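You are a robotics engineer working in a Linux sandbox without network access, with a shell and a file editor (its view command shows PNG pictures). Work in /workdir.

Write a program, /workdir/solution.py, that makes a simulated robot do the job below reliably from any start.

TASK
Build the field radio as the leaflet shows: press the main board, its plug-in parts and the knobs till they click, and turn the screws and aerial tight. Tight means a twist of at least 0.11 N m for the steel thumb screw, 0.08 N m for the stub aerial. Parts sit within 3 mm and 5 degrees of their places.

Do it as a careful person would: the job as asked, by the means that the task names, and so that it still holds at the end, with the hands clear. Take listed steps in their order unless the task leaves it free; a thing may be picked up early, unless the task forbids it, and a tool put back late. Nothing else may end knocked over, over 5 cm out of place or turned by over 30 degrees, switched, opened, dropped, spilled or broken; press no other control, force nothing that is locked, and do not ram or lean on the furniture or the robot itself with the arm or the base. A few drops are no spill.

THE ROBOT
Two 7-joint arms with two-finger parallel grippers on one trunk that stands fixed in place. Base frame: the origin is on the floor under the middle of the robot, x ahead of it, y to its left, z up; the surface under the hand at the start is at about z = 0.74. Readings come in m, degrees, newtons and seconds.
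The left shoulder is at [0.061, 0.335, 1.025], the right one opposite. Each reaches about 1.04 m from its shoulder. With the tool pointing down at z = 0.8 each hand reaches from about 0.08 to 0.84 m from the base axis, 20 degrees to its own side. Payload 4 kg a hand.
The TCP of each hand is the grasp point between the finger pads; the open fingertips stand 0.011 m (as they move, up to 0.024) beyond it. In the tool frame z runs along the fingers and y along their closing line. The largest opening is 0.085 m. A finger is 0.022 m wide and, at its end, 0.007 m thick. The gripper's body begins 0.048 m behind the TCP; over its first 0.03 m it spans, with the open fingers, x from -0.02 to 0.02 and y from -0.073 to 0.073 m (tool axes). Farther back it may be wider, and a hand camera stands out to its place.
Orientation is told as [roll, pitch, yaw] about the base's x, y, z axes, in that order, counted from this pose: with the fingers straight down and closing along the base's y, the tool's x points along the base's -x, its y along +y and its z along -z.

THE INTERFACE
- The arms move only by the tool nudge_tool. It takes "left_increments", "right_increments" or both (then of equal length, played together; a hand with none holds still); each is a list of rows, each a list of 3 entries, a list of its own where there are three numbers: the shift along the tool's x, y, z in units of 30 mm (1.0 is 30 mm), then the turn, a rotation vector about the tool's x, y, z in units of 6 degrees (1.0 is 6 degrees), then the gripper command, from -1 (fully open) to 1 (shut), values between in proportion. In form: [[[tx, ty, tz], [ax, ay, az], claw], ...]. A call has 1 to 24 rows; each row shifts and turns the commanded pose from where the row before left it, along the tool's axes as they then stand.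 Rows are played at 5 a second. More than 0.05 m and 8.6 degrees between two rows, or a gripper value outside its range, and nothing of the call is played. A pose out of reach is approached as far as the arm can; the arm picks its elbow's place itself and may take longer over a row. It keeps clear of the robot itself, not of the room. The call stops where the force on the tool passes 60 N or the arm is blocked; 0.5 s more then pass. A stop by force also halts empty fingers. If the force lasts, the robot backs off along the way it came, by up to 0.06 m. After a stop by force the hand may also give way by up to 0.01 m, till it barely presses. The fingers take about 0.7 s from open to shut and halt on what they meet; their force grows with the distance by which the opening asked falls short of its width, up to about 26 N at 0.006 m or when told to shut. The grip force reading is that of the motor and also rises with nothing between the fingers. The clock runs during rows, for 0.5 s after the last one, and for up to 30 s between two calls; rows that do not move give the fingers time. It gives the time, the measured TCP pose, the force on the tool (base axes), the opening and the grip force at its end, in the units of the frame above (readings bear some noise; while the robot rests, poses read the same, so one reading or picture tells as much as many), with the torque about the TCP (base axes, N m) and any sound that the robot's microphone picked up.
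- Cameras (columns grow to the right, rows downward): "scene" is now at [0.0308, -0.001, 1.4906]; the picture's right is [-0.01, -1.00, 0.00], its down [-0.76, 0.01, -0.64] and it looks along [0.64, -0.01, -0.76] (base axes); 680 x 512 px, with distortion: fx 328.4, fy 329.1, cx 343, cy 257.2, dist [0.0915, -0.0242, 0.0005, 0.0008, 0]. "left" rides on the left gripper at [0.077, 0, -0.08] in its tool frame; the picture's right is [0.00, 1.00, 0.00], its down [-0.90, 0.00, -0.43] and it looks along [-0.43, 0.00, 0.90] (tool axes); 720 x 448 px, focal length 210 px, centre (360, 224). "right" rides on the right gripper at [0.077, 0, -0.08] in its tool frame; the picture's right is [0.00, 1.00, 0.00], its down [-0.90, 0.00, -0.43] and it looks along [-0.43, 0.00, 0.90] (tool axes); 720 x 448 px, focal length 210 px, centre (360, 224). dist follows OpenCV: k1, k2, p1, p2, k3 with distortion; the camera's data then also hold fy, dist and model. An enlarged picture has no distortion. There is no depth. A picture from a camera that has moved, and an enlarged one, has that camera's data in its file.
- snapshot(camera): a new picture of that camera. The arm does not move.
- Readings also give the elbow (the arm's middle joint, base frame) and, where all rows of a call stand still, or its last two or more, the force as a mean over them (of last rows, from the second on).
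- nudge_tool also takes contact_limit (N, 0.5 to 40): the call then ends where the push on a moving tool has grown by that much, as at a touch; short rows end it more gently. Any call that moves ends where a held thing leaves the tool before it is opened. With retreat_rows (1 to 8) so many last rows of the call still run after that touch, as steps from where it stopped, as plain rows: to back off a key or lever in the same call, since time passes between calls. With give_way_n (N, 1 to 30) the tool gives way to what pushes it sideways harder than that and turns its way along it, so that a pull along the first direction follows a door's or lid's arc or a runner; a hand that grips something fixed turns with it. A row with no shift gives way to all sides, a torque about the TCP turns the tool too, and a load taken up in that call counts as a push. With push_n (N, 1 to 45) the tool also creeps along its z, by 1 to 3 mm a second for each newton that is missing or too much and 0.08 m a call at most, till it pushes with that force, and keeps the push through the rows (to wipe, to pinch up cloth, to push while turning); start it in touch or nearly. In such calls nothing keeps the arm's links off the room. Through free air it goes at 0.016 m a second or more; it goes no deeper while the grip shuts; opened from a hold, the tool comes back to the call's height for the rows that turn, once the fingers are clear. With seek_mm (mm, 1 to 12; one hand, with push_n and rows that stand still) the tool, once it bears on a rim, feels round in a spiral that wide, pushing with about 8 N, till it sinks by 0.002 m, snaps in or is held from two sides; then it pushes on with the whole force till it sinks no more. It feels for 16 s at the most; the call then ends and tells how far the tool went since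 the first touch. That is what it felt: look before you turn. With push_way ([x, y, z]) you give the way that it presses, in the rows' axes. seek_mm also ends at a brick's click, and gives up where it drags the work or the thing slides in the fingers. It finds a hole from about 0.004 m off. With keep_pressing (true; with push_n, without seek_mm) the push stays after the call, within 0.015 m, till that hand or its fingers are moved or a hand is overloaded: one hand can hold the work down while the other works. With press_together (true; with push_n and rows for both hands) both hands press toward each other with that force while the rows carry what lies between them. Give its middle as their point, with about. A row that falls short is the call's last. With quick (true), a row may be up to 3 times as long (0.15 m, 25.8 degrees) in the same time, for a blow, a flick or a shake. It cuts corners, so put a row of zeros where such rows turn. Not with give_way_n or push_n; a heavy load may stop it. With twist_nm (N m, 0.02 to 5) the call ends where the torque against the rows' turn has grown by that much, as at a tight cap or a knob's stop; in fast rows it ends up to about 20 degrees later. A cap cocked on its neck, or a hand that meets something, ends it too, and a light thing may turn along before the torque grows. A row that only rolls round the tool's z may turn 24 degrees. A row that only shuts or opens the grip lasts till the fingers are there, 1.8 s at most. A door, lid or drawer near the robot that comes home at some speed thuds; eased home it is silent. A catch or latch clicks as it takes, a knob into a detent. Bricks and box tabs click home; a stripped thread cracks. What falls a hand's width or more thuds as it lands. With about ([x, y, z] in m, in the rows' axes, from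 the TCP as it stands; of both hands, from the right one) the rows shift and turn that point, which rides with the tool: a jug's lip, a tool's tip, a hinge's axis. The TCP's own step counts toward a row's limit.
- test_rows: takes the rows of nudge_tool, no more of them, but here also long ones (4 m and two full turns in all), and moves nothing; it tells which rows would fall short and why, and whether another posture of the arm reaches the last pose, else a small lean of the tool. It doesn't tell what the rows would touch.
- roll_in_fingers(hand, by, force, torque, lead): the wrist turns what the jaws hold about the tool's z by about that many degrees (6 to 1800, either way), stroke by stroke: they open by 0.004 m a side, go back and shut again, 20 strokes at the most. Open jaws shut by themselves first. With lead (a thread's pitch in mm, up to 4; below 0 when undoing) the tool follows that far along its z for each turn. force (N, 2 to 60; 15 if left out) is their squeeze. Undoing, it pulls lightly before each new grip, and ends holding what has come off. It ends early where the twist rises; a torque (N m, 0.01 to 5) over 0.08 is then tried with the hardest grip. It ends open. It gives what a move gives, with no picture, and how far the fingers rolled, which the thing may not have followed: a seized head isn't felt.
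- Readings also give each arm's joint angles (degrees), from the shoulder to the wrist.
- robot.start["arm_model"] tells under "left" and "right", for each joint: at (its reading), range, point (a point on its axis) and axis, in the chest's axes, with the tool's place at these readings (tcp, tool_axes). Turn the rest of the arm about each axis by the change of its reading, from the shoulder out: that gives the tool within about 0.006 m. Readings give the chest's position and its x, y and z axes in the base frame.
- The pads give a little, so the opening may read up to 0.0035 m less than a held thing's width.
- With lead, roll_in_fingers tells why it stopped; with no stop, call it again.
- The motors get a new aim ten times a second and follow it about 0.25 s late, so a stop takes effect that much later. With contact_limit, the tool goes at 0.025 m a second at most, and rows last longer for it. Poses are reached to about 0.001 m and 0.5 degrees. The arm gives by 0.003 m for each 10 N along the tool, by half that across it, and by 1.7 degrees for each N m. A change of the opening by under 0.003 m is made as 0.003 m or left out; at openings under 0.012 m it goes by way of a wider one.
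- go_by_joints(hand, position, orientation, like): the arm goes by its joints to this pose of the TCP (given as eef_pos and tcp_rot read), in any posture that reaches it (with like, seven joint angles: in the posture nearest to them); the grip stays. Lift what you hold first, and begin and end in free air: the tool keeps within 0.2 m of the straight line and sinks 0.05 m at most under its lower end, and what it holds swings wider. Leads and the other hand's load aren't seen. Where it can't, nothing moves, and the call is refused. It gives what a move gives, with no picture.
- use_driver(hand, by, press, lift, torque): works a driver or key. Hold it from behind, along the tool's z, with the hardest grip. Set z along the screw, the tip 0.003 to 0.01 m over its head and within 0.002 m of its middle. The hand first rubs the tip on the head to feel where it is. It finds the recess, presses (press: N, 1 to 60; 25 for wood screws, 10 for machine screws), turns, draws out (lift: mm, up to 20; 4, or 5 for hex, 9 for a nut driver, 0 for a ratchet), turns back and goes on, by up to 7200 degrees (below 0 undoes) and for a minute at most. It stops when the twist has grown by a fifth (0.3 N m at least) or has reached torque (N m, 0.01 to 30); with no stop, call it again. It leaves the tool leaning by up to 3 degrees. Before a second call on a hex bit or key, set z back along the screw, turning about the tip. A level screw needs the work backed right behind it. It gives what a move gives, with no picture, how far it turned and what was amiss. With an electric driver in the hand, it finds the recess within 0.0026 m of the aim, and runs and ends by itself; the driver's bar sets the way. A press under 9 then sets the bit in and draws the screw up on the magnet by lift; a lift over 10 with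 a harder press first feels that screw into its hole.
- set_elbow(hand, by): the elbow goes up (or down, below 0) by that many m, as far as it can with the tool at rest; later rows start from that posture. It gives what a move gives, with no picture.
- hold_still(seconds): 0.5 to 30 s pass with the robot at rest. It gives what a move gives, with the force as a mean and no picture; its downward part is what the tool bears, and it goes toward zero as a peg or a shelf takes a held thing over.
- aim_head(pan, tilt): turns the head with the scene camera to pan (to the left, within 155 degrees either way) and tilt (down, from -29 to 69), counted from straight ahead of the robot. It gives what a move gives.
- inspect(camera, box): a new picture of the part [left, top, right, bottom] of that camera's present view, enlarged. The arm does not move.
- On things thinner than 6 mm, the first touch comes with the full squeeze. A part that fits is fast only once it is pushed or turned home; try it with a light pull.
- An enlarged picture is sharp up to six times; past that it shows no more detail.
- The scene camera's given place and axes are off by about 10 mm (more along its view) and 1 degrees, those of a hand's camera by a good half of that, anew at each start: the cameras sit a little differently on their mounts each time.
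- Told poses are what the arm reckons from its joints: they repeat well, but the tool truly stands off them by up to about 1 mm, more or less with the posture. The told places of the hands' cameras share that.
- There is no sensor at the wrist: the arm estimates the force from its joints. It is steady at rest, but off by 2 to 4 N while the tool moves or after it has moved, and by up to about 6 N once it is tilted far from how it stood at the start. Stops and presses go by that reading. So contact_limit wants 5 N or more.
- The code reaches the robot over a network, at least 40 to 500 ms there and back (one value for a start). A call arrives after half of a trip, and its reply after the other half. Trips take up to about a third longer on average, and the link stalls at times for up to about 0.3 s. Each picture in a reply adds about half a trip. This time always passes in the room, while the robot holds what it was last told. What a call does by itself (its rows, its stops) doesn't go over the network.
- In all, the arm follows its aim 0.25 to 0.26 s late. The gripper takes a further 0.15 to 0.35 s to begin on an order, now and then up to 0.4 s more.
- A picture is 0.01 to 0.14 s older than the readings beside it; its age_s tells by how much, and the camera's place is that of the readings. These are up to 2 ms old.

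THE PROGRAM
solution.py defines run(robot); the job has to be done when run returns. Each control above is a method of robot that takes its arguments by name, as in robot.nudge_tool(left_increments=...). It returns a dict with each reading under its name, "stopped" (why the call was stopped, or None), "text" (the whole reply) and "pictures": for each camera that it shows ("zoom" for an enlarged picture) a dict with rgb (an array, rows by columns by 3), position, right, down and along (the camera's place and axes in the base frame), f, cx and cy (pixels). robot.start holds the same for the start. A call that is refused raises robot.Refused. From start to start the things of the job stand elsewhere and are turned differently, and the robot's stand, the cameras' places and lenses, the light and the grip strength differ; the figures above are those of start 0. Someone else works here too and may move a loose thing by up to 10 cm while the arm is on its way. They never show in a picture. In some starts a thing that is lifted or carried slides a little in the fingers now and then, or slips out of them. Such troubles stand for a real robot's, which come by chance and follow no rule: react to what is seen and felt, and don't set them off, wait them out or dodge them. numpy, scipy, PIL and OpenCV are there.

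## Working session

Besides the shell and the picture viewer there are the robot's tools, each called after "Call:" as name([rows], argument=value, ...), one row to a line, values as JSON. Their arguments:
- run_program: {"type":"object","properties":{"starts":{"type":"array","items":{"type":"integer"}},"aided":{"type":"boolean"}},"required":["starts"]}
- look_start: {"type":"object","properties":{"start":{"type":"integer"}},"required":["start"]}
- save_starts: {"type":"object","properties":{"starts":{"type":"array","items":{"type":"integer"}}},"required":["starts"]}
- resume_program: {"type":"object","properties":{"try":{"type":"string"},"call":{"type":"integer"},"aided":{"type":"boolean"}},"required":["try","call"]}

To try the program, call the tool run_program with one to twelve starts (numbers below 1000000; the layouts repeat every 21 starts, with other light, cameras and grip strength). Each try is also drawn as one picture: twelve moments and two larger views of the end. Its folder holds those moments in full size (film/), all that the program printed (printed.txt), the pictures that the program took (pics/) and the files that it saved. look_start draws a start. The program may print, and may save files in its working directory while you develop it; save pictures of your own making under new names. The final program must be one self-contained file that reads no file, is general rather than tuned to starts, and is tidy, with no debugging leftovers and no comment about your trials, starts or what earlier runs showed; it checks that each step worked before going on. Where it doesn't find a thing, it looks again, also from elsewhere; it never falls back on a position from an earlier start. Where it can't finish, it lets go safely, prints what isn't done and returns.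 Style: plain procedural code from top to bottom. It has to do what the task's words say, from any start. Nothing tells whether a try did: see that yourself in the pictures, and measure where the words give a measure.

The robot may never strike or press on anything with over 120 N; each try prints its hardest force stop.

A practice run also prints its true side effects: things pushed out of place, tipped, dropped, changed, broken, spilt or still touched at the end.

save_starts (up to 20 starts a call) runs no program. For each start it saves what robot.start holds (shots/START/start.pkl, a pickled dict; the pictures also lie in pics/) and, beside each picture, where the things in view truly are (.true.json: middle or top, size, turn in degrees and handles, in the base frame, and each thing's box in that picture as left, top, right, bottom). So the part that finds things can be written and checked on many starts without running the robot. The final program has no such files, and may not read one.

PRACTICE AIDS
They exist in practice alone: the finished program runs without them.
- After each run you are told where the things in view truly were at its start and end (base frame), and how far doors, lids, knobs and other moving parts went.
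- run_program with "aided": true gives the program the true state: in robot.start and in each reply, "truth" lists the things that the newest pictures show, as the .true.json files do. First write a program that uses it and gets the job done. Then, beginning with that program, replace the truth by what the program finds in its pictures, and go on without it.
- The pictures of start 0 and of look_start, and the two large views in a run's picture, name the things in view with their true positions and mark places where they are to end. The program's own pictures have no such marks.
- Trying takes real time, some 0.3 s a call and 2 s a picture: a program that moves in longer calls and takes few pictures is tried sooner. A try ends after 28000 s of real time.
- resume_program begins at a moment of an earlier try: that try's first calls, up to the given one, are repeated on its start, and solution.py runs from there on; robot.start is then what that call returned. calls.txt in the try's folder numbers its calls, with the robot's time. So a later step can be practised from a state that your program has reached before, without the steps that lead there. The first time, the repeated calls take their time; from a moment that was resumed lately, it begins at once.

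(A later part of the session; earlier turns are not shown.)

View /workdir/v/a.png

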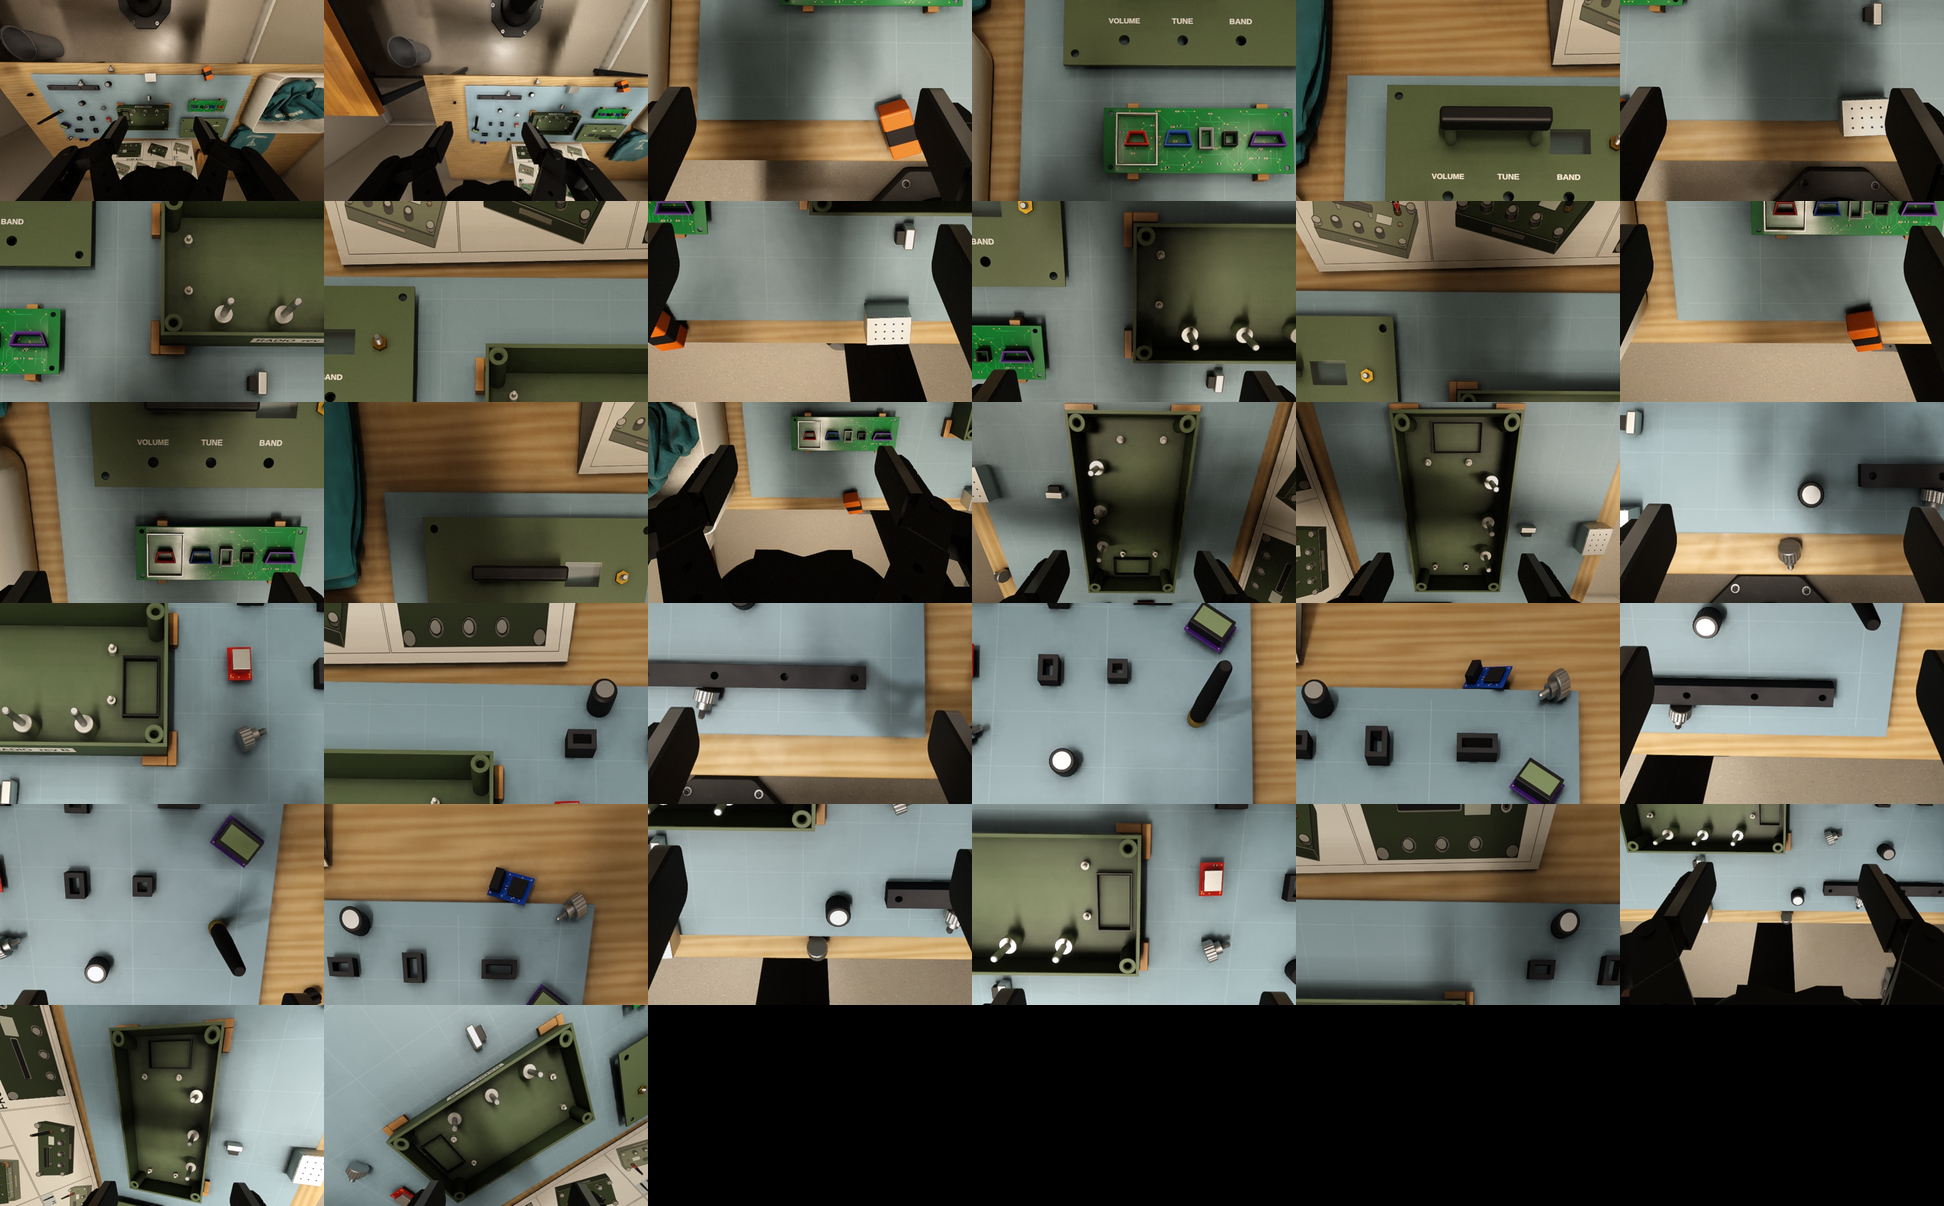

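```bash
cd /workdir && ls && wc -l src/* && cat src/a_geometry.py src/b_models.py
```

```text
Ds.pkl
base.py
dev.py
e1.py
e2.py
exp_base.py
geo.py
mont.py
pics
runs
sh.py
sheet.py
shots
solution.py
src
start0
t1.py
t2.py
t3.py
t4.py
tools_truth.py
v
  219 src/a_geometry.py
  122 src/b_models.py
  102 src/c_fit.py
  282 src/e_robot.py
  725 total
import functools
import itertools
import re

import cv2
import numpy as np
from scipy.spatial import ConvexHull
from scipy.spatial.transform import Rotation

cv2.setNumThreads(1)


# ---------------------------------------------------------------- poses (4 x 4, mm and degrees)

X, Y, Z = np.eye(3)


def unit(v):
    return np.asarray(v) / np.maximum(np.linalg.norm(v, axis=-1, keepdims=True), 1e-12)


def pose(position=(0, 0, 0), axes=np.eye(3)):
    """A pose, or a stack of them."""
    T = np.zeros(np.broadcast_shapes(np.shape(position)[:-1], np.shape(axes)[:-2]) + (4, 4))
    T[..., :3, :3] = axes
    T[..., :3, 3] = position
    T[..., 3, 3] = 1
    return T


def shift(x=0.0, y=0.0, z=0.0):
    return pose((x, y, z))


def turn(rotvec):
    return pose(axes=Rotation.from_rotvec(rotvec, degrees=True).as_matrix())


def inverse(T):
    back = np.swapaxes(T[..., :3, :3], -1, -2)
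    return pose(-(back @ T[..., :3, 3:])[..., 0], back)


def apply(T, points):
    points = np.asarray(points, float)
    return points @ np.swapaxes(T[..., :3, :3], -1, -2) + (T[..., None, :3, 3] if T.ndim > 2 and points.ndim > 1 else T[..., :3, 3])


def rotvec_of(T):
    return Rotation.from_matrix(T[..., :3, :3]).as_rotvec(degrees=True)


def angle_between(a, b):
    return np.degrees(np.arccos(np.clip(np.sum(unit(a) * unit(b), -1), -1, 1)))


def swing(a, b):
    """The shortest rotation that takes direction a to direction b."""
    axis = np.cross(a, b) + 1e-9 * np.cross(a, (0.8, 0.6, 0.1))
    return turn(unit(axis) * np.asarray(angle_between(a, b))[..., None])


def about(T, point):
    """T carried out about a point instead of the origin."""
    return pose(point) @ T @ pose(-np.asarray(point))


def step_of(six):
    return pose(six[:3]) @ turn(six[3:])


def gap(A, B):
    """Distance and angle between two poses."""
    return np.linalg.norm(A[..., :3, 3] - B[..., :3, 3], axis=-1), np.linalg.norm(rotvec_of(inverse(A) @ B), axis=-1)


def spin(degrees):
    return turn(np.multiply.outer(degrees, Z))


def wrapped(degrees):
    return (degrees + 180) % 360 - 180


# ---------------------------------------------------------------- solids and models

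def prism(outline, z0, z1):
    return np.array([(x, y, z) for z in (z0, z1) for x, y in outline])


def box(w, d, z0, z1, x=0.0, y=0.0):
    return prism([(x + i * w / 2, y + j * d / 2) for i in (-1, 1) for j in (-1, 1)], z0, z1)


def wedge(near, far, d, z0, z1, x=0.0):
    """A trapezoid prism, as the keyed plugs and sockets are."""
    return prism([(x + i * w / 2, y) for i in (-1, 1) for w, y in ((near, -d / 2), (far, d / 2))], z0, z1)


def lathe(profile, x=0.0, y=0.0, sides=32):
    """A turned shape from (diameter, height) pairs."""
    a = np.arange(sides) * 2 * np.pi / sides
    return np.vstack([np.c_[x + d / 2 * np.cos(a), y + d / 2 * np.sin(a), np.full(sides, z)] for d, z in profile])


def rod(d, z0, z1, x=0.0, y=0.0, sides=32):
    return lathe([(d, z0), (d, z1)], x, y, sides)


def rounded(w, d, z0, z1, r, x=0.0, y=0.0):
    corners = box(w - 2 * r, d - 2 * r, z0 + r, z1 - r, x, y)
    octant = unit(np.array([v for v in itertools.product(range(4), repeat=3) if sum(v) == 3], float))
    return np.vstack([c + r * octant * np.sign(c - corners.mean(0)) for c in corners])


def solid(points, material, hollow=None):
    """A convex solid, less an optional convex hollow."""
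    return {'hull': ConvexHull(points), 'material': material,
            'hollow': None if hollow is None else ConvexHull(hollow)}


def planes_of(hull):
    return hull.equations[np.unique(hull.equations.round(4) + 0.0, axis=0, return_index=True)[1]]


def edge_samples(hull, spacing):
    """Points along a hull's edges, each with its tangent and the normals of its two faces."""
    segments = []
    for i, (corners, neighbours) in enumerate(zip(hull.simplices, hull.neighbors)):
        for k, j in enumerate(neighbours):
            if j > i and hull.equations[i, :3] @ hull.equations[j, :3] < 0.9999:
                segments.append([*hull.points[np.delete(corners, k)], hull.equations[i, :3], hull.equations[j, :3]])
    a, b, n1, n2 = np.array(segments).transpose(1, 0, 2)
    length = np.linalg.norm(b - a, axis=1)
    ends = np.cumsum(length)
    s = np.arange(spacing / 2, ends[-1], spacing)
    i = np.searchsorted(ends, s)
    return np.stack([b[i] + (a - b)[i] * ((ends[i] - s) / length[i])[:, None], unit(b - a)[i], n1[i], n2[i]], 1)


def face_samples(hull, spacing):
    """Points spread evenly over a hull's faces, each with its normal."""
    a, b, c = hull.points[hull.simplices].transpose(1, 0, 2)
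    ends = np.cumsum(np.linalg.norm(np.cross(b - a, c - a), axis=1) / 2)
    s = np.arange(spacing ** 2 / 2, ends[-1], spacing ** 2)
    i = np.searchsorted(ends, s)
    u, v = (np.arange(len(s))[:, None] * [0.754878, 0.569840] % 1).T
    u, v = np.where(u + v > 1, [1 - u, 1 - v], [u, v])
    return np.stack([a[i] + (b - a)[i] * u[:, None] + (c - a)[i] * v[:, None], hull.equations[i, :3]], 1)


def model(solids, spacing=1.0):
    """Solids with what the cameras and the planner need of them."""
    edges, faces, materials, edge_owner, shapes = [], [], [], [], []
    for k, s in enumerate(solids):
        outer = planes_of(s['hull'])
        inner = None if s['hollow'] is None else planes_of(s['hollow'])
        shapes.append((outer, inner, s['hull'].points.mean(0), np.ptp(s['hull'].points, axis=0)))
        e, f = edge_samples(s['hull'], spacing), face_samples(s['hull'], 2 * spacing)
        if inner is not None:
            e = np.vstack([e, edge_samples(s['hollow'], spacing) * np.array([1, 1, -1, -1])[:, None]])
            walls = face_samples(s['hollow'], 2 * spacing) * np.array([1, -1])[:, None]
            walls = walls[depth_in(outer, walls[:, 0]) > 0.05]
            f = np.vstack([f[depth_in(inner, f[:, 0]) < -0.05], walls])
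        edges.append(e)
        faces.append(f)
        edge_owner += [k] * len(e)
        materials += [s['material']] * len(f)
    corners = np.vstack([s['hull'].points for s in solids])
    edges = np.vstack(edges)
    return {'solids': solids, 'shapes': shapes, 'spacing': spacing, 'edges': edges, 'edge_owner': np.array(edge_owner),
            'smooth': np.sum(edges[:, 2] * edges[:, 3], 1) > 0.75, 'faces': np.vstack(faces),
            'materials': np.array(materials), 'corners': corners[ConvexHull(corners).vertices],
            'middle': (corners.min(0) + corners.max(0)) / 2, 'size': np.ptp(corners, axis=0)}


def depth_in(planes, points):
    return -(points @ planes[:, :3].T + planes[:, 3]).max(1)


def crossing(planes, points, eye, grow):
    """From where to where the lines from the points to the eye run inside a convex shape."""
    a = points @ planes[:, :3].T + (planes[:, 3] - grow)
    b = planes[:, :3] @ eye + (planes[:, 3] - grow)
    t = a / (a - b + 1e-12)
    return np.where(a > b, t, 0).max(1).clip(0), np.where(a <= b, t, 1).min(1).clip(max=1)


def hidden_by(m, points, eye, grow=-0.08):
    """Which points the model hides from the eye; all in the model's frame."""
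    hidden = np.zeros(len(points), bool)
    rays = unit(points - eye)
    for outer, inner, middle, size in m['shapes']:
        off = np.linalg.norm(np.cross(middle - eye, rays), axis=1)
        i = np.flatnonzero(~hidden & (off < 0.75 * np.linalg.norm(size) + grow))
        if len(i):
            t0, t1 = crossing(outer, points[i], eye, grow)
            blocked = t0 < t1
            if inner is not None:
                h0, h1 = crossing(inner, points[i], eye, -grow)
                blocked &= (h0 > t0) | (h1 < t1)
            hidden[i] = blocked
    return hidden


def visible_edges(m, eye):
    point, _, n1, n2 = m['edges'].transpose(1, 0, 2)
    a, b = np.sum(n1 * (eye - point), 1) > 0, np.sum(n2 * (eye - point), 1) > 0
    seen = np.where(m['smooth'], a != b, a | b)
    seen[seen] = ~hidden_by(m, point[seen], eye)
    return seen


def visible_faces(m, eye):
    point, normal = m['faces'].transpose(1, 0, 2)
    facing = np.sum(normal * unit(eye - point), 1).clip(0)
    seen = np.flatnonzero(facing > 0)
    facing[seen[hidden_by(m, point[seen], eye)]] = 0
    return facing


# ---------------------------------------------------------------- the radio's parts (mm; x to the right, y to the back)

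CORNERS = [(-100, 50), (100, 50), (-100, -50), (100, -50)]
SHAFTS = [(-58, -38), (-8, -38), (42, -38)]
BOARD_HOLES = [(-74, -23), (-74, 23), (74, -23), (74, 23)]
BOARD_AT = (-12, 10)
BAY_AT = (87, 0)
STUD_AT = (83, 10)


def case_solids():
    solids = [solid(box(220, 120, 0, 36), 'olive', box(214, 114, 3, 36)),
              solid(box(31.4, 53.4, 3, 11, *BAY_AT), 'black', box(27.4, 49.4, 3, 11, *BAY_AT))]
    solids += [solid(rod(14, 3, 36, x, y), 'olive', rod(6.4, 20, 36, x, y)) for x, y in CORNERS]
    for x, y in np.sign(CORNERS):
        solids += [solid(box(8, 30, 0, 13, 114.3 * x, 53.3 * y), 'wood'), solid(box(22, 8, 0, 13, 99 * x, 64.3 * y), 'wood')]
    for x, y in SHAFTS:
        solids += [solid(rod(15.2, 3, 21, x, y), 'metal'), solid(lathe([(6, 21), (6, 50), (4.4, 51)], x, y), 'metal')]
    for x, y in BOARD_HOLES:
        x, y = x + BOARD_AT[0], y + BOARD_AT[1]
        solids += [solid(rod(7.2, 3, 9, x, y), 'metal'), solid(lathe([(3.7, 9), (3.7, 14), (1.7, 15)], x, y), 'metal')]
    return solids


def board_solids():
    top = 1.6
    solids = [solid(box(160, 56, 0, top), 'green'),
              solid(box(34.4, 44.4, top, 5.5, -52, 0), 'metal', box(30.6, 40.6, top, 5.5, -52, 0)),
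              solid(wedge(21, 13, 11.7, top, 9.6, -52), 'red', wedge(15.5, 10.5, 7.5, top, 9.6, -52)),
              solid(wedge(23.5, 16.5, 12.7, top, 9.6, -18), 'blue', wedge(18.3, 13.7, 8.5, top, 9.6, -18)),
              solid(box(11.7, 17.7, top, 9.6, 5), 'grey', box(7.5, 13.5, top, 9.6, 5)),
              solid(box(11.7, 11.7, top, 9.6, 25), 'black', box(7.5, 7.5, top, 9.6, 25)),
              solid(wedge(31, 22, 11.7, top, 9.6, 56), 'purple', wedge(25.5, 19.5, 7.5, top, 9.6, 56))]
    return solids + [solid(rod(4.5, top - 0.05, top, x, y), 'hole') for x, y in BOARD_HOLES]


def lid_solids():
    top = 7
    solids = [solid(box(220, 120, 4, top), 'olive', box(34, 22, 4, top, 44, 10)),
              solid(rounded(85, 12.2, 25.5, 37, 2.5, -21, 10), 'black'),
              solid(rod(13, top, 10, *STUD_AT), 'brass'), solid(rod(6, 10, 17, *STUD_AT), 'metal')]
    solids += [solid(rod(9, top, 25, x, 10), 'olive') for x in (-56, 14)]
    solids += [solid(rod(7, top - 0.05, top, x, y), 'hole') for x, y in CORNERS]
    return solids + [solid(rod(9, top - 0.05, top, x, y), 'hole') for x, y in SHAFTS]


MODELS = {
    'case': model(case_solids(), 2.5),
    'board': model(board_solids(), 1.5),
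    'lid': model(lid_solids(), 2.5),
    'tuner': model([solid(wedge(15, 10, 7, 0, 7), 'black'), solid(box(21, 30, 7, 8.6), 'red'),
                    solid(box(14, 18, 8.6, 16, 0, 0.5), 'metal')]),
    'processor': model([solid(wedge(18, 13, 8, 0, 7), 'black'), solid(box(24, 40, 7, 8.6), 'blue'),
                        solid(box(15, 15, 8.6, 11, 0, 8), 'black'), solid(box(18, 9, 8.6, 16.6, 0, -12), 'black')]),
    'display': model([solid(wedge(25, 19, 7, 0, 7), 'black'), solid(box(38, 28, 7, 8.6), 'purple'),
                      solid(box(33, 22, 8.6, 17.6), 'black'), solid(box(28, 15, 17.6, 17.8), 'screen')]),
    'crystal': model([solid(box(7, 13, 0, 7), 'black'), solid(rounded(13, 21, 7, 16, 2), 'metal')]),
    'buzzer': model([solid(box(7, 7, 0, 7), 'black'), solid(lathe([(15, 7), (15, 17.4), (14, 18)]), 'black'),
                     solid(rod(2.8, 18, 18.1), 'brass')]),
    'battery': model([solid(rounded(26, 48, 0, 18, 2.5), 'orange'), solid(box(26.2, 17, -0.1, 18.1), 'black')]),
    'shield': model([solid(box(30, 40, 0, 21), 'metal', box(28, 38, 0, 20))]
                    + [solid(rod(2, 21, 21.05, x, y, 12), 'black') for x in (-8, 0, 8) for y in (-12, -4, 4, 12)]),
    'screw': model([solid(lathe([(4, 0), (6, 1), (6, 9)]), 'metal'), solid(rod(11, 9, 15), 'metal'),
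                    solid(lathe([(20, 15), (20, 25)]), 'metal')]),
    'knob': model([solid(lathe([(22, 0), (22, 15), (19, 17)]), 'black', rod(8, 0, 12)), solid(rod(15, 17, 17.1), 'metal')]),
    'aerial': model([solid(rod(15, 0, 10), 'brass'), solid(lathe([(14, 10), (14, 45), (9, 92), (7, 95)]), 'black')], 1.5),
}


# ---------------------------------------------------------------- the gripper (tool frame)

def fingertip(opening):
    """How far the fingertips stand beyond the TCP."""
    return np.sqrt(57.5 ** 2 - (opening / 2 - 5.5) ** 2) - 33.5


def slab(half_width, outline, side=1):
    """A plate of the finger linkage, from its (y, z) outline."""
    return np.array([(x, side * y, z) for x in (-half_width, half_width) for y, z in outline])


def pad_solids(opening):
    tip = fingertip(opening)
    outline = [(side * x, tip - z) for side in (-1, 1) for x, z in ((11, 37.5), (11, 5), (10.3, 2.5), (8.5, 0.7), (6, 0))]
    return [solid(np.array([(x, side * (opening / 2 + y), z) for x, z in outline for y in layer]), material)
            for side in (-1, 1) for layer, material in (((0, 1.5), 'black'), ((1.5, 7), 'grey'))]


def finger_solids(opening):
    y, z = opening / 2, fingertip(opening)
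    crank = np.radians(45.6 * (1 - opening / 85) - 7)
    cy, cz = 30.6 + 31.7 * np.cos(crank), -83.5 + 31.7 * np.sin(crank)
    back = [(y + 7, z - 5), (y + 11, z - 5), (y + 13.5, z - 10), (y + 14, z - 38), (y + 7, z - 38)]
    knuckle = [(y + 1, z - 46), (y + 3, z - 39), (y + 13, z - 38), (y + 15, z - 45), (20, -82), (6, -78)]
    link = [(y + 12, z - 34), (y + 28, z - 44), (y + 33, z - 51), (cy + 7, cz), (cy, cz - 7), (25, -90)]
    return [solid(slab(half, outline, side), 'black') for side in (-1, 1)
            for half, outline in ((7.5, back), (19.5, knuckle), (16, link))]


def body_solids():
    return [solid(box(60, 50, -80, -62), 'black'), solid(rod(78, -150, -72, sides=16), 'black'),
            solid(rod(94, -355, -145, sides=16), 'white'), solid(box(34, 30, -114, -78, 84), 'black'),
            solid(box(50, 14, -125, -95, 55), 'black'), solid(box(30, 36, -132, -90, -47), 'black'),
            solid(box(50, 94, -205, -140, 62), 'white')]


@functools.cache
def gripper_points(opening):
    """Points on the fingers' ends (closely set) and on the rest of the hand, for collision checks."""
    def skin(solids, spacing):
        return np.vstack([s['hull'].points for s in solids] + [edge_samples(s['hull'], spacing)[:, 0] for s in solids]
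                         + [face_samples(s['hull'], 1.5 * spacing)[:, 0] for s in solids])

    def thinned(points, cell):
        return points[np.unique(np.round(points / cell), axis=0, return_index=True)[1]]

    fingers = finger_solids(opening)
    near = thinned(skin(pad_solids(opening) + fingers[::3], 2.5), 1.5)
    far = thinned(skin(fingers[1::3] + fingers[2::3], 7), 6)
    return near[near[:, 2] > fingertip(opening) - 30], np.vstack([far, thinned(skin(body_solids(), 14), 10)])
```

```bash
cd /workdir && cat src/c_fit.py src/e_robot.py
```

```text
# ---------------------------------------------------------------- fitting models to pictures

def project(view, points):
    p = apply(inverse(view['pose']), points)
    return view['centre'] + view['f'] * p[..., :2] / np.maximum(p[..., 2:], 1)


def in_picture(view, uv, margin=0):
    h, w = view['image'].shape[:2]
    return (uv[..., 0] >= margin) & (uv[..., 0] < w - 1 - margin) & (uv[..., 1] >= margin) & (uv[..., 1] < h - 1 - margin)


def covered(view, points, others):
    """Which points are hidden in a view by other (model, pose) pairs."""
    hidden = np.zeros(len(points), bool)
    for m, T in others:
        back = inverse(T)
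        hidden |= hidden_by(m, apply(back, points), apply(back, view['pose'][:3, 3]), 0.3)
    return hidden


def match_edges(view, m, T, reach, others=()):
    """For the model's visible edge points, the likeliest edge in the picture within reach (mm) across them."""
    i = np.flatnonzero(visible_edges(m, apply(inverse(T), view['pose'][:3, 3])))
    points = apply(T, m['edges'][i, 0])
    uv = project(view, points)
    keep = in_picture(view, uv, 4)
    keep[keep] = ~covered(view, points[keep], others)
    i, points, uv = i[keep], points[keep], uv[keep]
    if not len(i):
        return None
    scale = view['f'] / np.linalg.norm(points - view['pose'][:3, 3], axis=1).mean()
    along = project(view, points + 0.1 * m['edges'][i, 1] @ T[:3, :3].T) - uv
    length = np.linalg.norm(along, axis=1) / (0.1 * scale)
    along = unit(along)
    normal = along[:, ::-1] * [1, -1]
    reach = max(reach * scale, 2.0)
    steps = np.arange(-int(reach) - 2, int(reach) + 3)
    grid = uv[:, None, None] + steps[:, None, None] * normal[:, None, None] + np.array([-1.5, 0, 1.5])[:, None] * along[:, None, None]
    grid = grid.reshape(len(i), -1, 2).astype(np.float32)
    strips = cv2.remap(view['image'], grid[..., 0], grid[..., 1], cv2.INTER_LINEAR, borderMode=cv2.BORDER_REPLICATE)
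    strips = strips.reshape(len(i), len(steps), 3, 3)
    profile = strips.mean(2)
    across = np.linalg.norm(profile[:, 2:] - profile[:, :-2], axis=2) / 2
    sideways = np.linalg.norm(strips[:, 1:-1, 2] - strips[:, 1:-1, 0], axis=2) / 3
    contrast = (across - sideways).clip(0) / (profile[:, 1:-1].mean(2) + 30)
    left, mid, right = across[:, :-2], across[:, 1:-1], across[:, 2:]
    strength = contrast[:, 1:-1] / (contrast[:, 1:-1] + 0.04) * ((mid >= left) & (mid > right))
    k = (strength * np.exp(-0.5 * (steps[2:-2] / (0.7 * reach)) ** 2)).argmax(1)
    rows = np.arange(len(i))
    left, mid, right = left[rows, k], mid[rows, k], right[rows, k]
    offset = steps[2:-2][k] + (0.5 * (left - right) / np.minimum(left - 2 * mid + right, -1e-6)).clip(-1, 1)
    return {'index': i, 'normal': normal, 'target': uv + normal * offset[:, None], 'scale': scale,
            'offset': offset / scale, 'length': length, 'weight': strength[rows, k] ** 2 * length}


def edge_errors(view, m, T, match):
    uv = project(view, apply(T, m['edges'][match['index'], 0]))
    return np.sum((uv - match['target']) * match['normal'], 1) / match['scale']


def adjust(scene_of, spread, reaches):
    """Robust least squares on edges. scene_of(x) lists (view, model, pose, others); spread is the prior's width."""
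    x = np.zeros(len(spread))
    for reach in reaches:
        matches = [match_edges(view, m, T, reach, others) for view, m, T, others in scene_of(x)]
        if not any(matches):
            break

        def errors(x):
            return np.concatenate([edge_errors(*s[:3], match) for s, match in zip(scene_of(x), matches) if match])

        e = errors(x)
        J = np.stack([(errors(x + d) - e) / 0.01 for d in 0.01 * np.eye(len(x))], 1)
        weight = np.concatenate([match['weight'] for match in matches if match])
        dx = np.zeros(len(x))
        for width in (0.6, 0.4, 0.3, 0.25):
            w = weight / (1 + ((e + J @ dx) / (width * reach)) ** 2) ** 2 / reach ** 2
            prior = 1 / np.square(spread)
            dx = -np.linalg.solve(J.T @ (J * w[:, None]) + np.diag(prior), J.T @ (w * e) + prior * x)
        x = x + dx
    return x


def refine(views, m, T, others=(), spread=(5, 5, 5, 10, 10, 10), reaches=(2, 1.4, 1, 0.7, 0.5), axes=np.eye(3)):
    """The pose near T that fits the pictures best; spread says how far it may go along and about the axes."""
    frame = pose(apply(T, m['middle']), axes)

    def moved(x):
        return frame @ step_of(x) @ inverse(frame) @ T

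    return moved(adjust(lambda x: [(view, m, moved(x), others) for view in views], np.array(spread, float), reaches))


def support(views, m, T, others=(), reach=0.5):
    """The share of the model's visible edges that the pictures bear out."""
    matches = [match for match in (match_edges(view, m, T, reach, others) for view in views) if match]
    found = sum(np.sum(match['length'] * (match['weight'] > 0.1 * match['length'])
                       * (np.abs(match['offset']) < max(0.7 * reach, 1.2 / match['scale']))) for match in matches)
    return found / max(sum(match['length'].sum() for match in matches), 1)


# ---------------------------------------------------------------- the arms

HANDS = ('left', 'right')
DOWN = turn((0, 180, 0))
SHOULDER = {'left': np.array([60, 330, 1025]), 'right': np.array([60, -330, 1025])}
UPPER_ARM, FOREARM, WRIST = 420.8, 314.3, 309.5
REACH = 730
PARKED = {'left': shift(330, 520, 1050) @ spin(190) @ DOWN, 'right': shift(330, -520, 1050) @ spin(170) @ DOWN}


class Trouble(Exception):
    """A step did not work out; it may be tried again."""


def call(job, name, **arguments):
    try:
        reply = getattr(job['robot'], name)(**arguments)
    except job['robot'].Refused as refusal:
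        raise Trouble(f'{name} was refused: {refusal}') from None
    if 'left_eef_pos' in reply:
        job['now'] = reply
    return reply


def tool_of(job, hand):
    now = job['now']
    axes = Rotation.from_euler('xyz', now[f'{hand}_tcp_rot'], degrees=True).as_matrix()
    return pose(1000 * np.array(now[f'{hand}_eef_pos']), axes) @ DOWN


def opening_of(job, hand):
    return 1000 * job['now'][f'{hand}_gripper_width']


def force_of(job, hand):
    return np.array(job['now'][f'{hand}_contact_force'])


def lean_of(T):
    """How far the tool is tilted from pointing down."""
    return angle_between(T[..., :3, 2], -Z)


def arm_of(hand, T):
    """From the shoulder to the middle of the wrist."""
    return T[..., :3, 3] - WRIST * T[..., :3, 2] - SHOULDER[hand]


def roll_of(hand, T):
    """About what the last joint reads at a tool pose."""
    ahead = arm_of(hand, T) * (1, 1, 0)
    across, along = np.sum(ahead * T[..., :3, 1], -1), np.sum(ahead * T[..., :3, 0], -1)
    return -np.sign(SHOULDER[hand][1]) * np.degrees(np.arctan2(across, along))


def in_reach(hand, T, spare=0.0):
    arm = arm_of(hand, T)
    length = np.linalg.norm(arm, axis=-1)
    slope = np.degrees(np.arccos(np.clip((length ** 2 + FOREARM ** 2 - UPPER_ARM ** 2) / (2 * length * FOREARM), -1, 1)))
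    bend = angle_between(arm, T[..., :3, 2]) - 0.6 * slope
    return ((length < REACH - spare) & (length > 320) & (arm[..., 0] > 150) & (bend < 110)
            & (np.abs(roll_of(hand, T)) < 155))


def drawn_in(hand, path):
    """A path moved toward the shoulder where it is out of reach."""
    arm = arm_of(hand, path)
    excess = np.linalg.norm(arm[:, :2], axis=1) - np.sqrt(REACH ** 2 - arm[:, 2] ** 2)
    return pose(-unit(arm * (1, 1, 0)) * excess.clip(0)[:, None]) @ path


def straight(A, B, step=48.0, angle=8.4):
    """Evenly spaced poses from A (left out) to B."""
    distance, turned = gap(A, B)
    count = max(1, int(np.ceil(max(distance / step, turned / angle))))
    s = np.arange(1, count + 1)[:, None] / count
    return pose(A[:3, 3] + s * (B[:3, 3] - A[:3, 3]), (A @ turn(s * rotvec_of(inverse(A) @ B)))[:, :3, :3])


def rows_of(job, hand, path):
    poses = np.concatenate([[tool_of(job, hand)], path])
    steps = inverse(poses[:-1]) @ poses[1:]
    return [[(move / 30).tolist(), (rotvec / 6).tolist(), job['claw'][hand]]
            for move, rotvec in zip(steps[:, :3, 3], rotvec_of(steps))]


def play(job, hand, path, **options):
    rows = rows_of(job, hand, path)
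    for i in range(0, len(rows), 24):
        reply = call(job, 'nudge_tool', **{f'{hand}_increments': rows[i:i + 24]}, **options)
        if reply['stopped']:
            break
    return reply


def move(job, hand, B, step=48.0, **options):
    return play(job, hand, straight(tool_of(job, hand), B, step), **options)


def stay(job, hand, rows=1, **options):
    return play(job, hand, [tool_of(job, hand)] * rows, **options)


def set_claw(job, hand, opening):
    job['claw'][hand] = float(np.clip(1 - opening / 42.5, -1, 1))


def grip(job, hand, opening):
    set_claw(job, hand, opening)
    return stay(job, hand)


def feasible(job, hand, path):
    picks = np.unique(np.linspace(0, len(path) - 1, 24).round().astype(int))
    return 'every row' in call(job, 'test_rows', **{f'{hand}_increments': rows_of(job, hand, path[picks])})['text']


def crossings(job, hand, A, B):
    """Ways from A to B that move the wrist in a line, one for each sense of turning; the likelier comes first."""
    tilts = [rotvec_of(swing(-Z, T[:3, 2])) for T in (A, B)]
    yaws = [rotvec_of(turn(-tilt) @ T @ DOWN)[2] for tilt, T in zip(tilts, (A, B))]
    short = wrapped(yaws[1] - yaws[0])
    ways = []
    for sweep in (short, short - np.copysign(360, short)):
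        s = np.linspace(0, 1, 61)[:, None]
        axes = (turn(tilts[0] + s * (tilts[1] - tilts[0])) @ spin(yaws[0] + s[:, 0] * sweep) @ DOWN)[:, :3, :3]
        wrists = [apply(T, -WRIST * Z) for T in (A, B)]
        position = wrists[0] + s * (wrists[1] - wrists[0]) + WRIST * axes[:, :, 2]
        position[:, 2] = A[2, 3] + s[:, 0] * (B[2, 3] - A[2, 3])
        way = pose(position, axes)
        rolls = np.unwrap(roll_of(hand, way), period=360)
        ways.append((abs(rolls[-1] - rolls[0] + job['now'][f'{hand}_joint angles'][6]), way))
    return [way for _, way in sorted(ways, key=lambda item: item[0])]


def lifted_clear(job, hand, way):
    """A way raised so that the hand and its load pass over everything."""
    points = np.vstack([p[::3] for p in gripper_points(round(max(opening_of(job, hand), 42.5 * (1 - job['claw'][hand]))))])
    if job['held'][hand]:
        thing, held = job['held'][hand]
        points = np.vstack([points, apply(held, thing['model']['edges'][::5, 0])])
    heights = way[:, 2, 3] + np.maximum(0, 15 - clearance(job['relief'][12], apply(way, points)))
    heights = np.minimum(np.maximum.accumulate(heights), np.maximum.accumulate(heights[::-1])[::-1])
    raised = way.copy()
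    raised[:, 2, 3] = heights
    return np.concatenate([straight(way[0], raised[0], 4), raised[1:], straight(raised[-1], way[-1], 4)])


def paced(A, path):
    """As few poses of a path as the limits of a row allow."""
    poses = np.concatenate([[A], path])
    distance, angle = gap(poses[:-1], poses[1:])
    bends = angle_between(*(np.diff(poses[i:len(poses) - 1 + i, :3, 3], axis=0) + 1e-6 for i in (0, 1)))
    corners = np.r_[(bends > 35) & (np.minimum(distance[:-1], distance[1:]) > 1), True]
    kept, last = [], A
    for i, T in enumerate(path):
        if corners[i] or np.any(np.greater(gap(last, path[i + 1]), (48, 8.4))):
            kept.extend(straight(last, T))
            last = T
    return np.array(kept)


def travel(job, hand, B):
    """Takes the tool to a pose, over whatever lies between."""
    for _ in range(2):
        A = tool_of(job, hand)
        for way in crossings(job, hand, A, B):
            path = paced(A, drawn_in(hand, lifted_clear(job, hand, way)))
            if feasible(job, hand, path):
                play(job, hand, path)
                break
        else:
            change_posture(job, hand, B)
        if np.all(np.less(gap(tool_of(job, hand), B), (15, 3))):
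            return
    raise Trouble(f'the {hand} arm did not get where it should')


def change_posture(job, hand, B):
    """Goes by the joints, well above the bench, where rows alone cannot."""
    A, above = drawn_in(hand, np.array([shift(z=max(0, 960 - T[2, 3])) @ T for T in (tool_of(job, hand), B)]))
    move(job, hand, A)
    call(job, 'go_by_joints', hand=hand, position=(above[:3, 3] / 1000).tolist(),
         orientation=Rotation.from_matrix((above @ DOWN)[:3, :3]).as_euler('xyz', degrees=True).tolist())


def take_turn(job, hand):
    """Gets the other arm out of the way."""
    other = HANDS[1 - HANDS.index(hand)]
    if gap(tool_of(job, other), PARKED[other])[0] > 30:
        travel(job, other, PARKED[other])


# ---------------------------------------------------------------- the hand cameras

def camera_pose(picture):
    u, _, vt = np.linalg.svd(np.stack([picture['right'], picture['down'], picture['along']], 1))
    return pose(1000 * np.array(picture['position']), u @ vt)


def wide_view(job, hand, T):
    """The geometry of the hand camera's whole picture with the tool at T."""
    lens = job['lens'][hand]
    return {'pose': T @ lens['told'] @ lens['error'], 'f': lens['f'], 'centre': lens['centre']}


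def view_of(job, hand, picture):
    told = camera_pose(picture)
    return {'hand': hand, 'told': told, 'pose': told @ job['lens'][hand]['error'], 'f': picture['f'],
            'centre': np.array([picture['cx'], picture['cy']]) - 0.5, 'rgb': picture['rgb'],
            'image': cv2.GaussianBlur(picture['rgb'].astype(np.float32), (0, 0), 0.8),
            'tool': tool_of(job, hand), 'opening': opening_of(job, hand)}


def picture(job, hand, points):
    """A view enlarged as far as it can be with all these points in it."""
    size = job['lens'][hand]['size']
    uv = project(wide_view(job, hand, tool_of(job, hand)), points)
    half = size / 2 * np.clip((np.ptp(uv, axis=0) / size).max(), 1 / 6, 1)
    middle = np.clip((uv.min(0) + uv.max(0)) / 2, half, size - half)
    corners = [int(c) for c in np.r_[middle - half, middle + half].round()]
    return view_of(job, hand, call(job, 'inspect', camera=hand, box=corners)['pictures']['zoom'])


TILTS = [np.zeros(3)] + [tilt * apply(spin(way), X) for tilt in (15, 30, 45, 60) for way in range(0, 360, 45)]
ATTITUDES = np.array([turn(tilt) @ spin(yaw) @ DOWN for tilt in TILTS for yaw in range(0, 360, 30)])


def look_pose(job, hand, eye, points, roll):
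    """The handiest tool pose that puts the camera at the eye and shows the points ahead of the fingers, and its cost."""
    camera = job['lens'][hand]['told']
    T = pose(eye - apply(ATTITUDES, camera[:3, 3])) @ ATTITUDES
    seen = apply(inverse(T @ camera), points)
    across, down = np.moveaxis(seen[..., :2] / np.maximum(seen[..., 2:], 1), -1, 0)
    shown = (np.abs(across).max(1) < 1.3) & (down.min(1) > -1.0) & (down.max(1) < 0.45)
    cost = np.abs(roll_of(hand, T) - roll) / 60 + lean_of(T) / 40 + 2 * np.hypot(across.mean(1), down.mean(1))
    hand_points = np.vstack([p[::3] for p in gripper_points(85)])
    for i in sorted(np.flatnonzero(shown & in_reach(hand, T, 3)), key=cost.__getitem__):
        if clearance(job['relief'][12], apply(T[i], hand_points)) > 15:
            return T[i], cost[i]
    return None, np.inf


def look(job, hand, eyes, points, roll=None):
    """A view of the points from the best of the (eye, cost) pairs, or None where the hand gets to none."""
    roll = job['now'][f'{hand}_joint angles'][6] if roll is None else roll
    options = [(*look_pose(job, hand, eye, points, roll), extra) for eye, extra in eyes]
    T = min(options, key=lambda option: option[1] + option[2])[0]
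    if T is None:
        return None
    take_turn(job, hand)
    set_claw(job, hand, 85)
    travel(job, hand, T)
    return picture(job, hand, points)


def new_job(robot):
    job = {'robot': robot, 'now': robot.start, 'claw': dict.fromkeys(HANDS, -1.0), 'held': dict.fromkeys(HANDS),
           'lens': {}, 'things': [], 'relief': {12: np.full(RELIEF_SIZE, 850, np.float32)}}
    for hand in HANDS:
        first = robot.start['pictures'][hand]
        job['lens'][hand] = {'told': inverse(tool_of(job, hand)) @ camera_pose(first), 'error': pose(), 'f': first['f'],
                             'centre': np.array([first['cx'], first['cy']]), 'size': np.array(first['rgb'].shape[1::-1])}
    return job


# ---------------------------------------------------------------- the relief: how high things stand, per square mm

RELIEF_ORIGIN = np.array([250, -800])
RELIEF_SIZE = (850, 1750)


def cells_of(points):
    cell = (points[..., :2] - RELIEF_ORIGIN + 0.5).astype(int)
    return cell[..., 0].clip(0, RELIEF_SIZE[0] - 1), cell[..., 1].clip(0, RELIEF_SIZE[1] - 1)


def clearance(relief, points):
    """How far the lowest of the points stays above the relief."""
    return (points[..., 2] - relief[cells_of(points)]).min(-1)
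```

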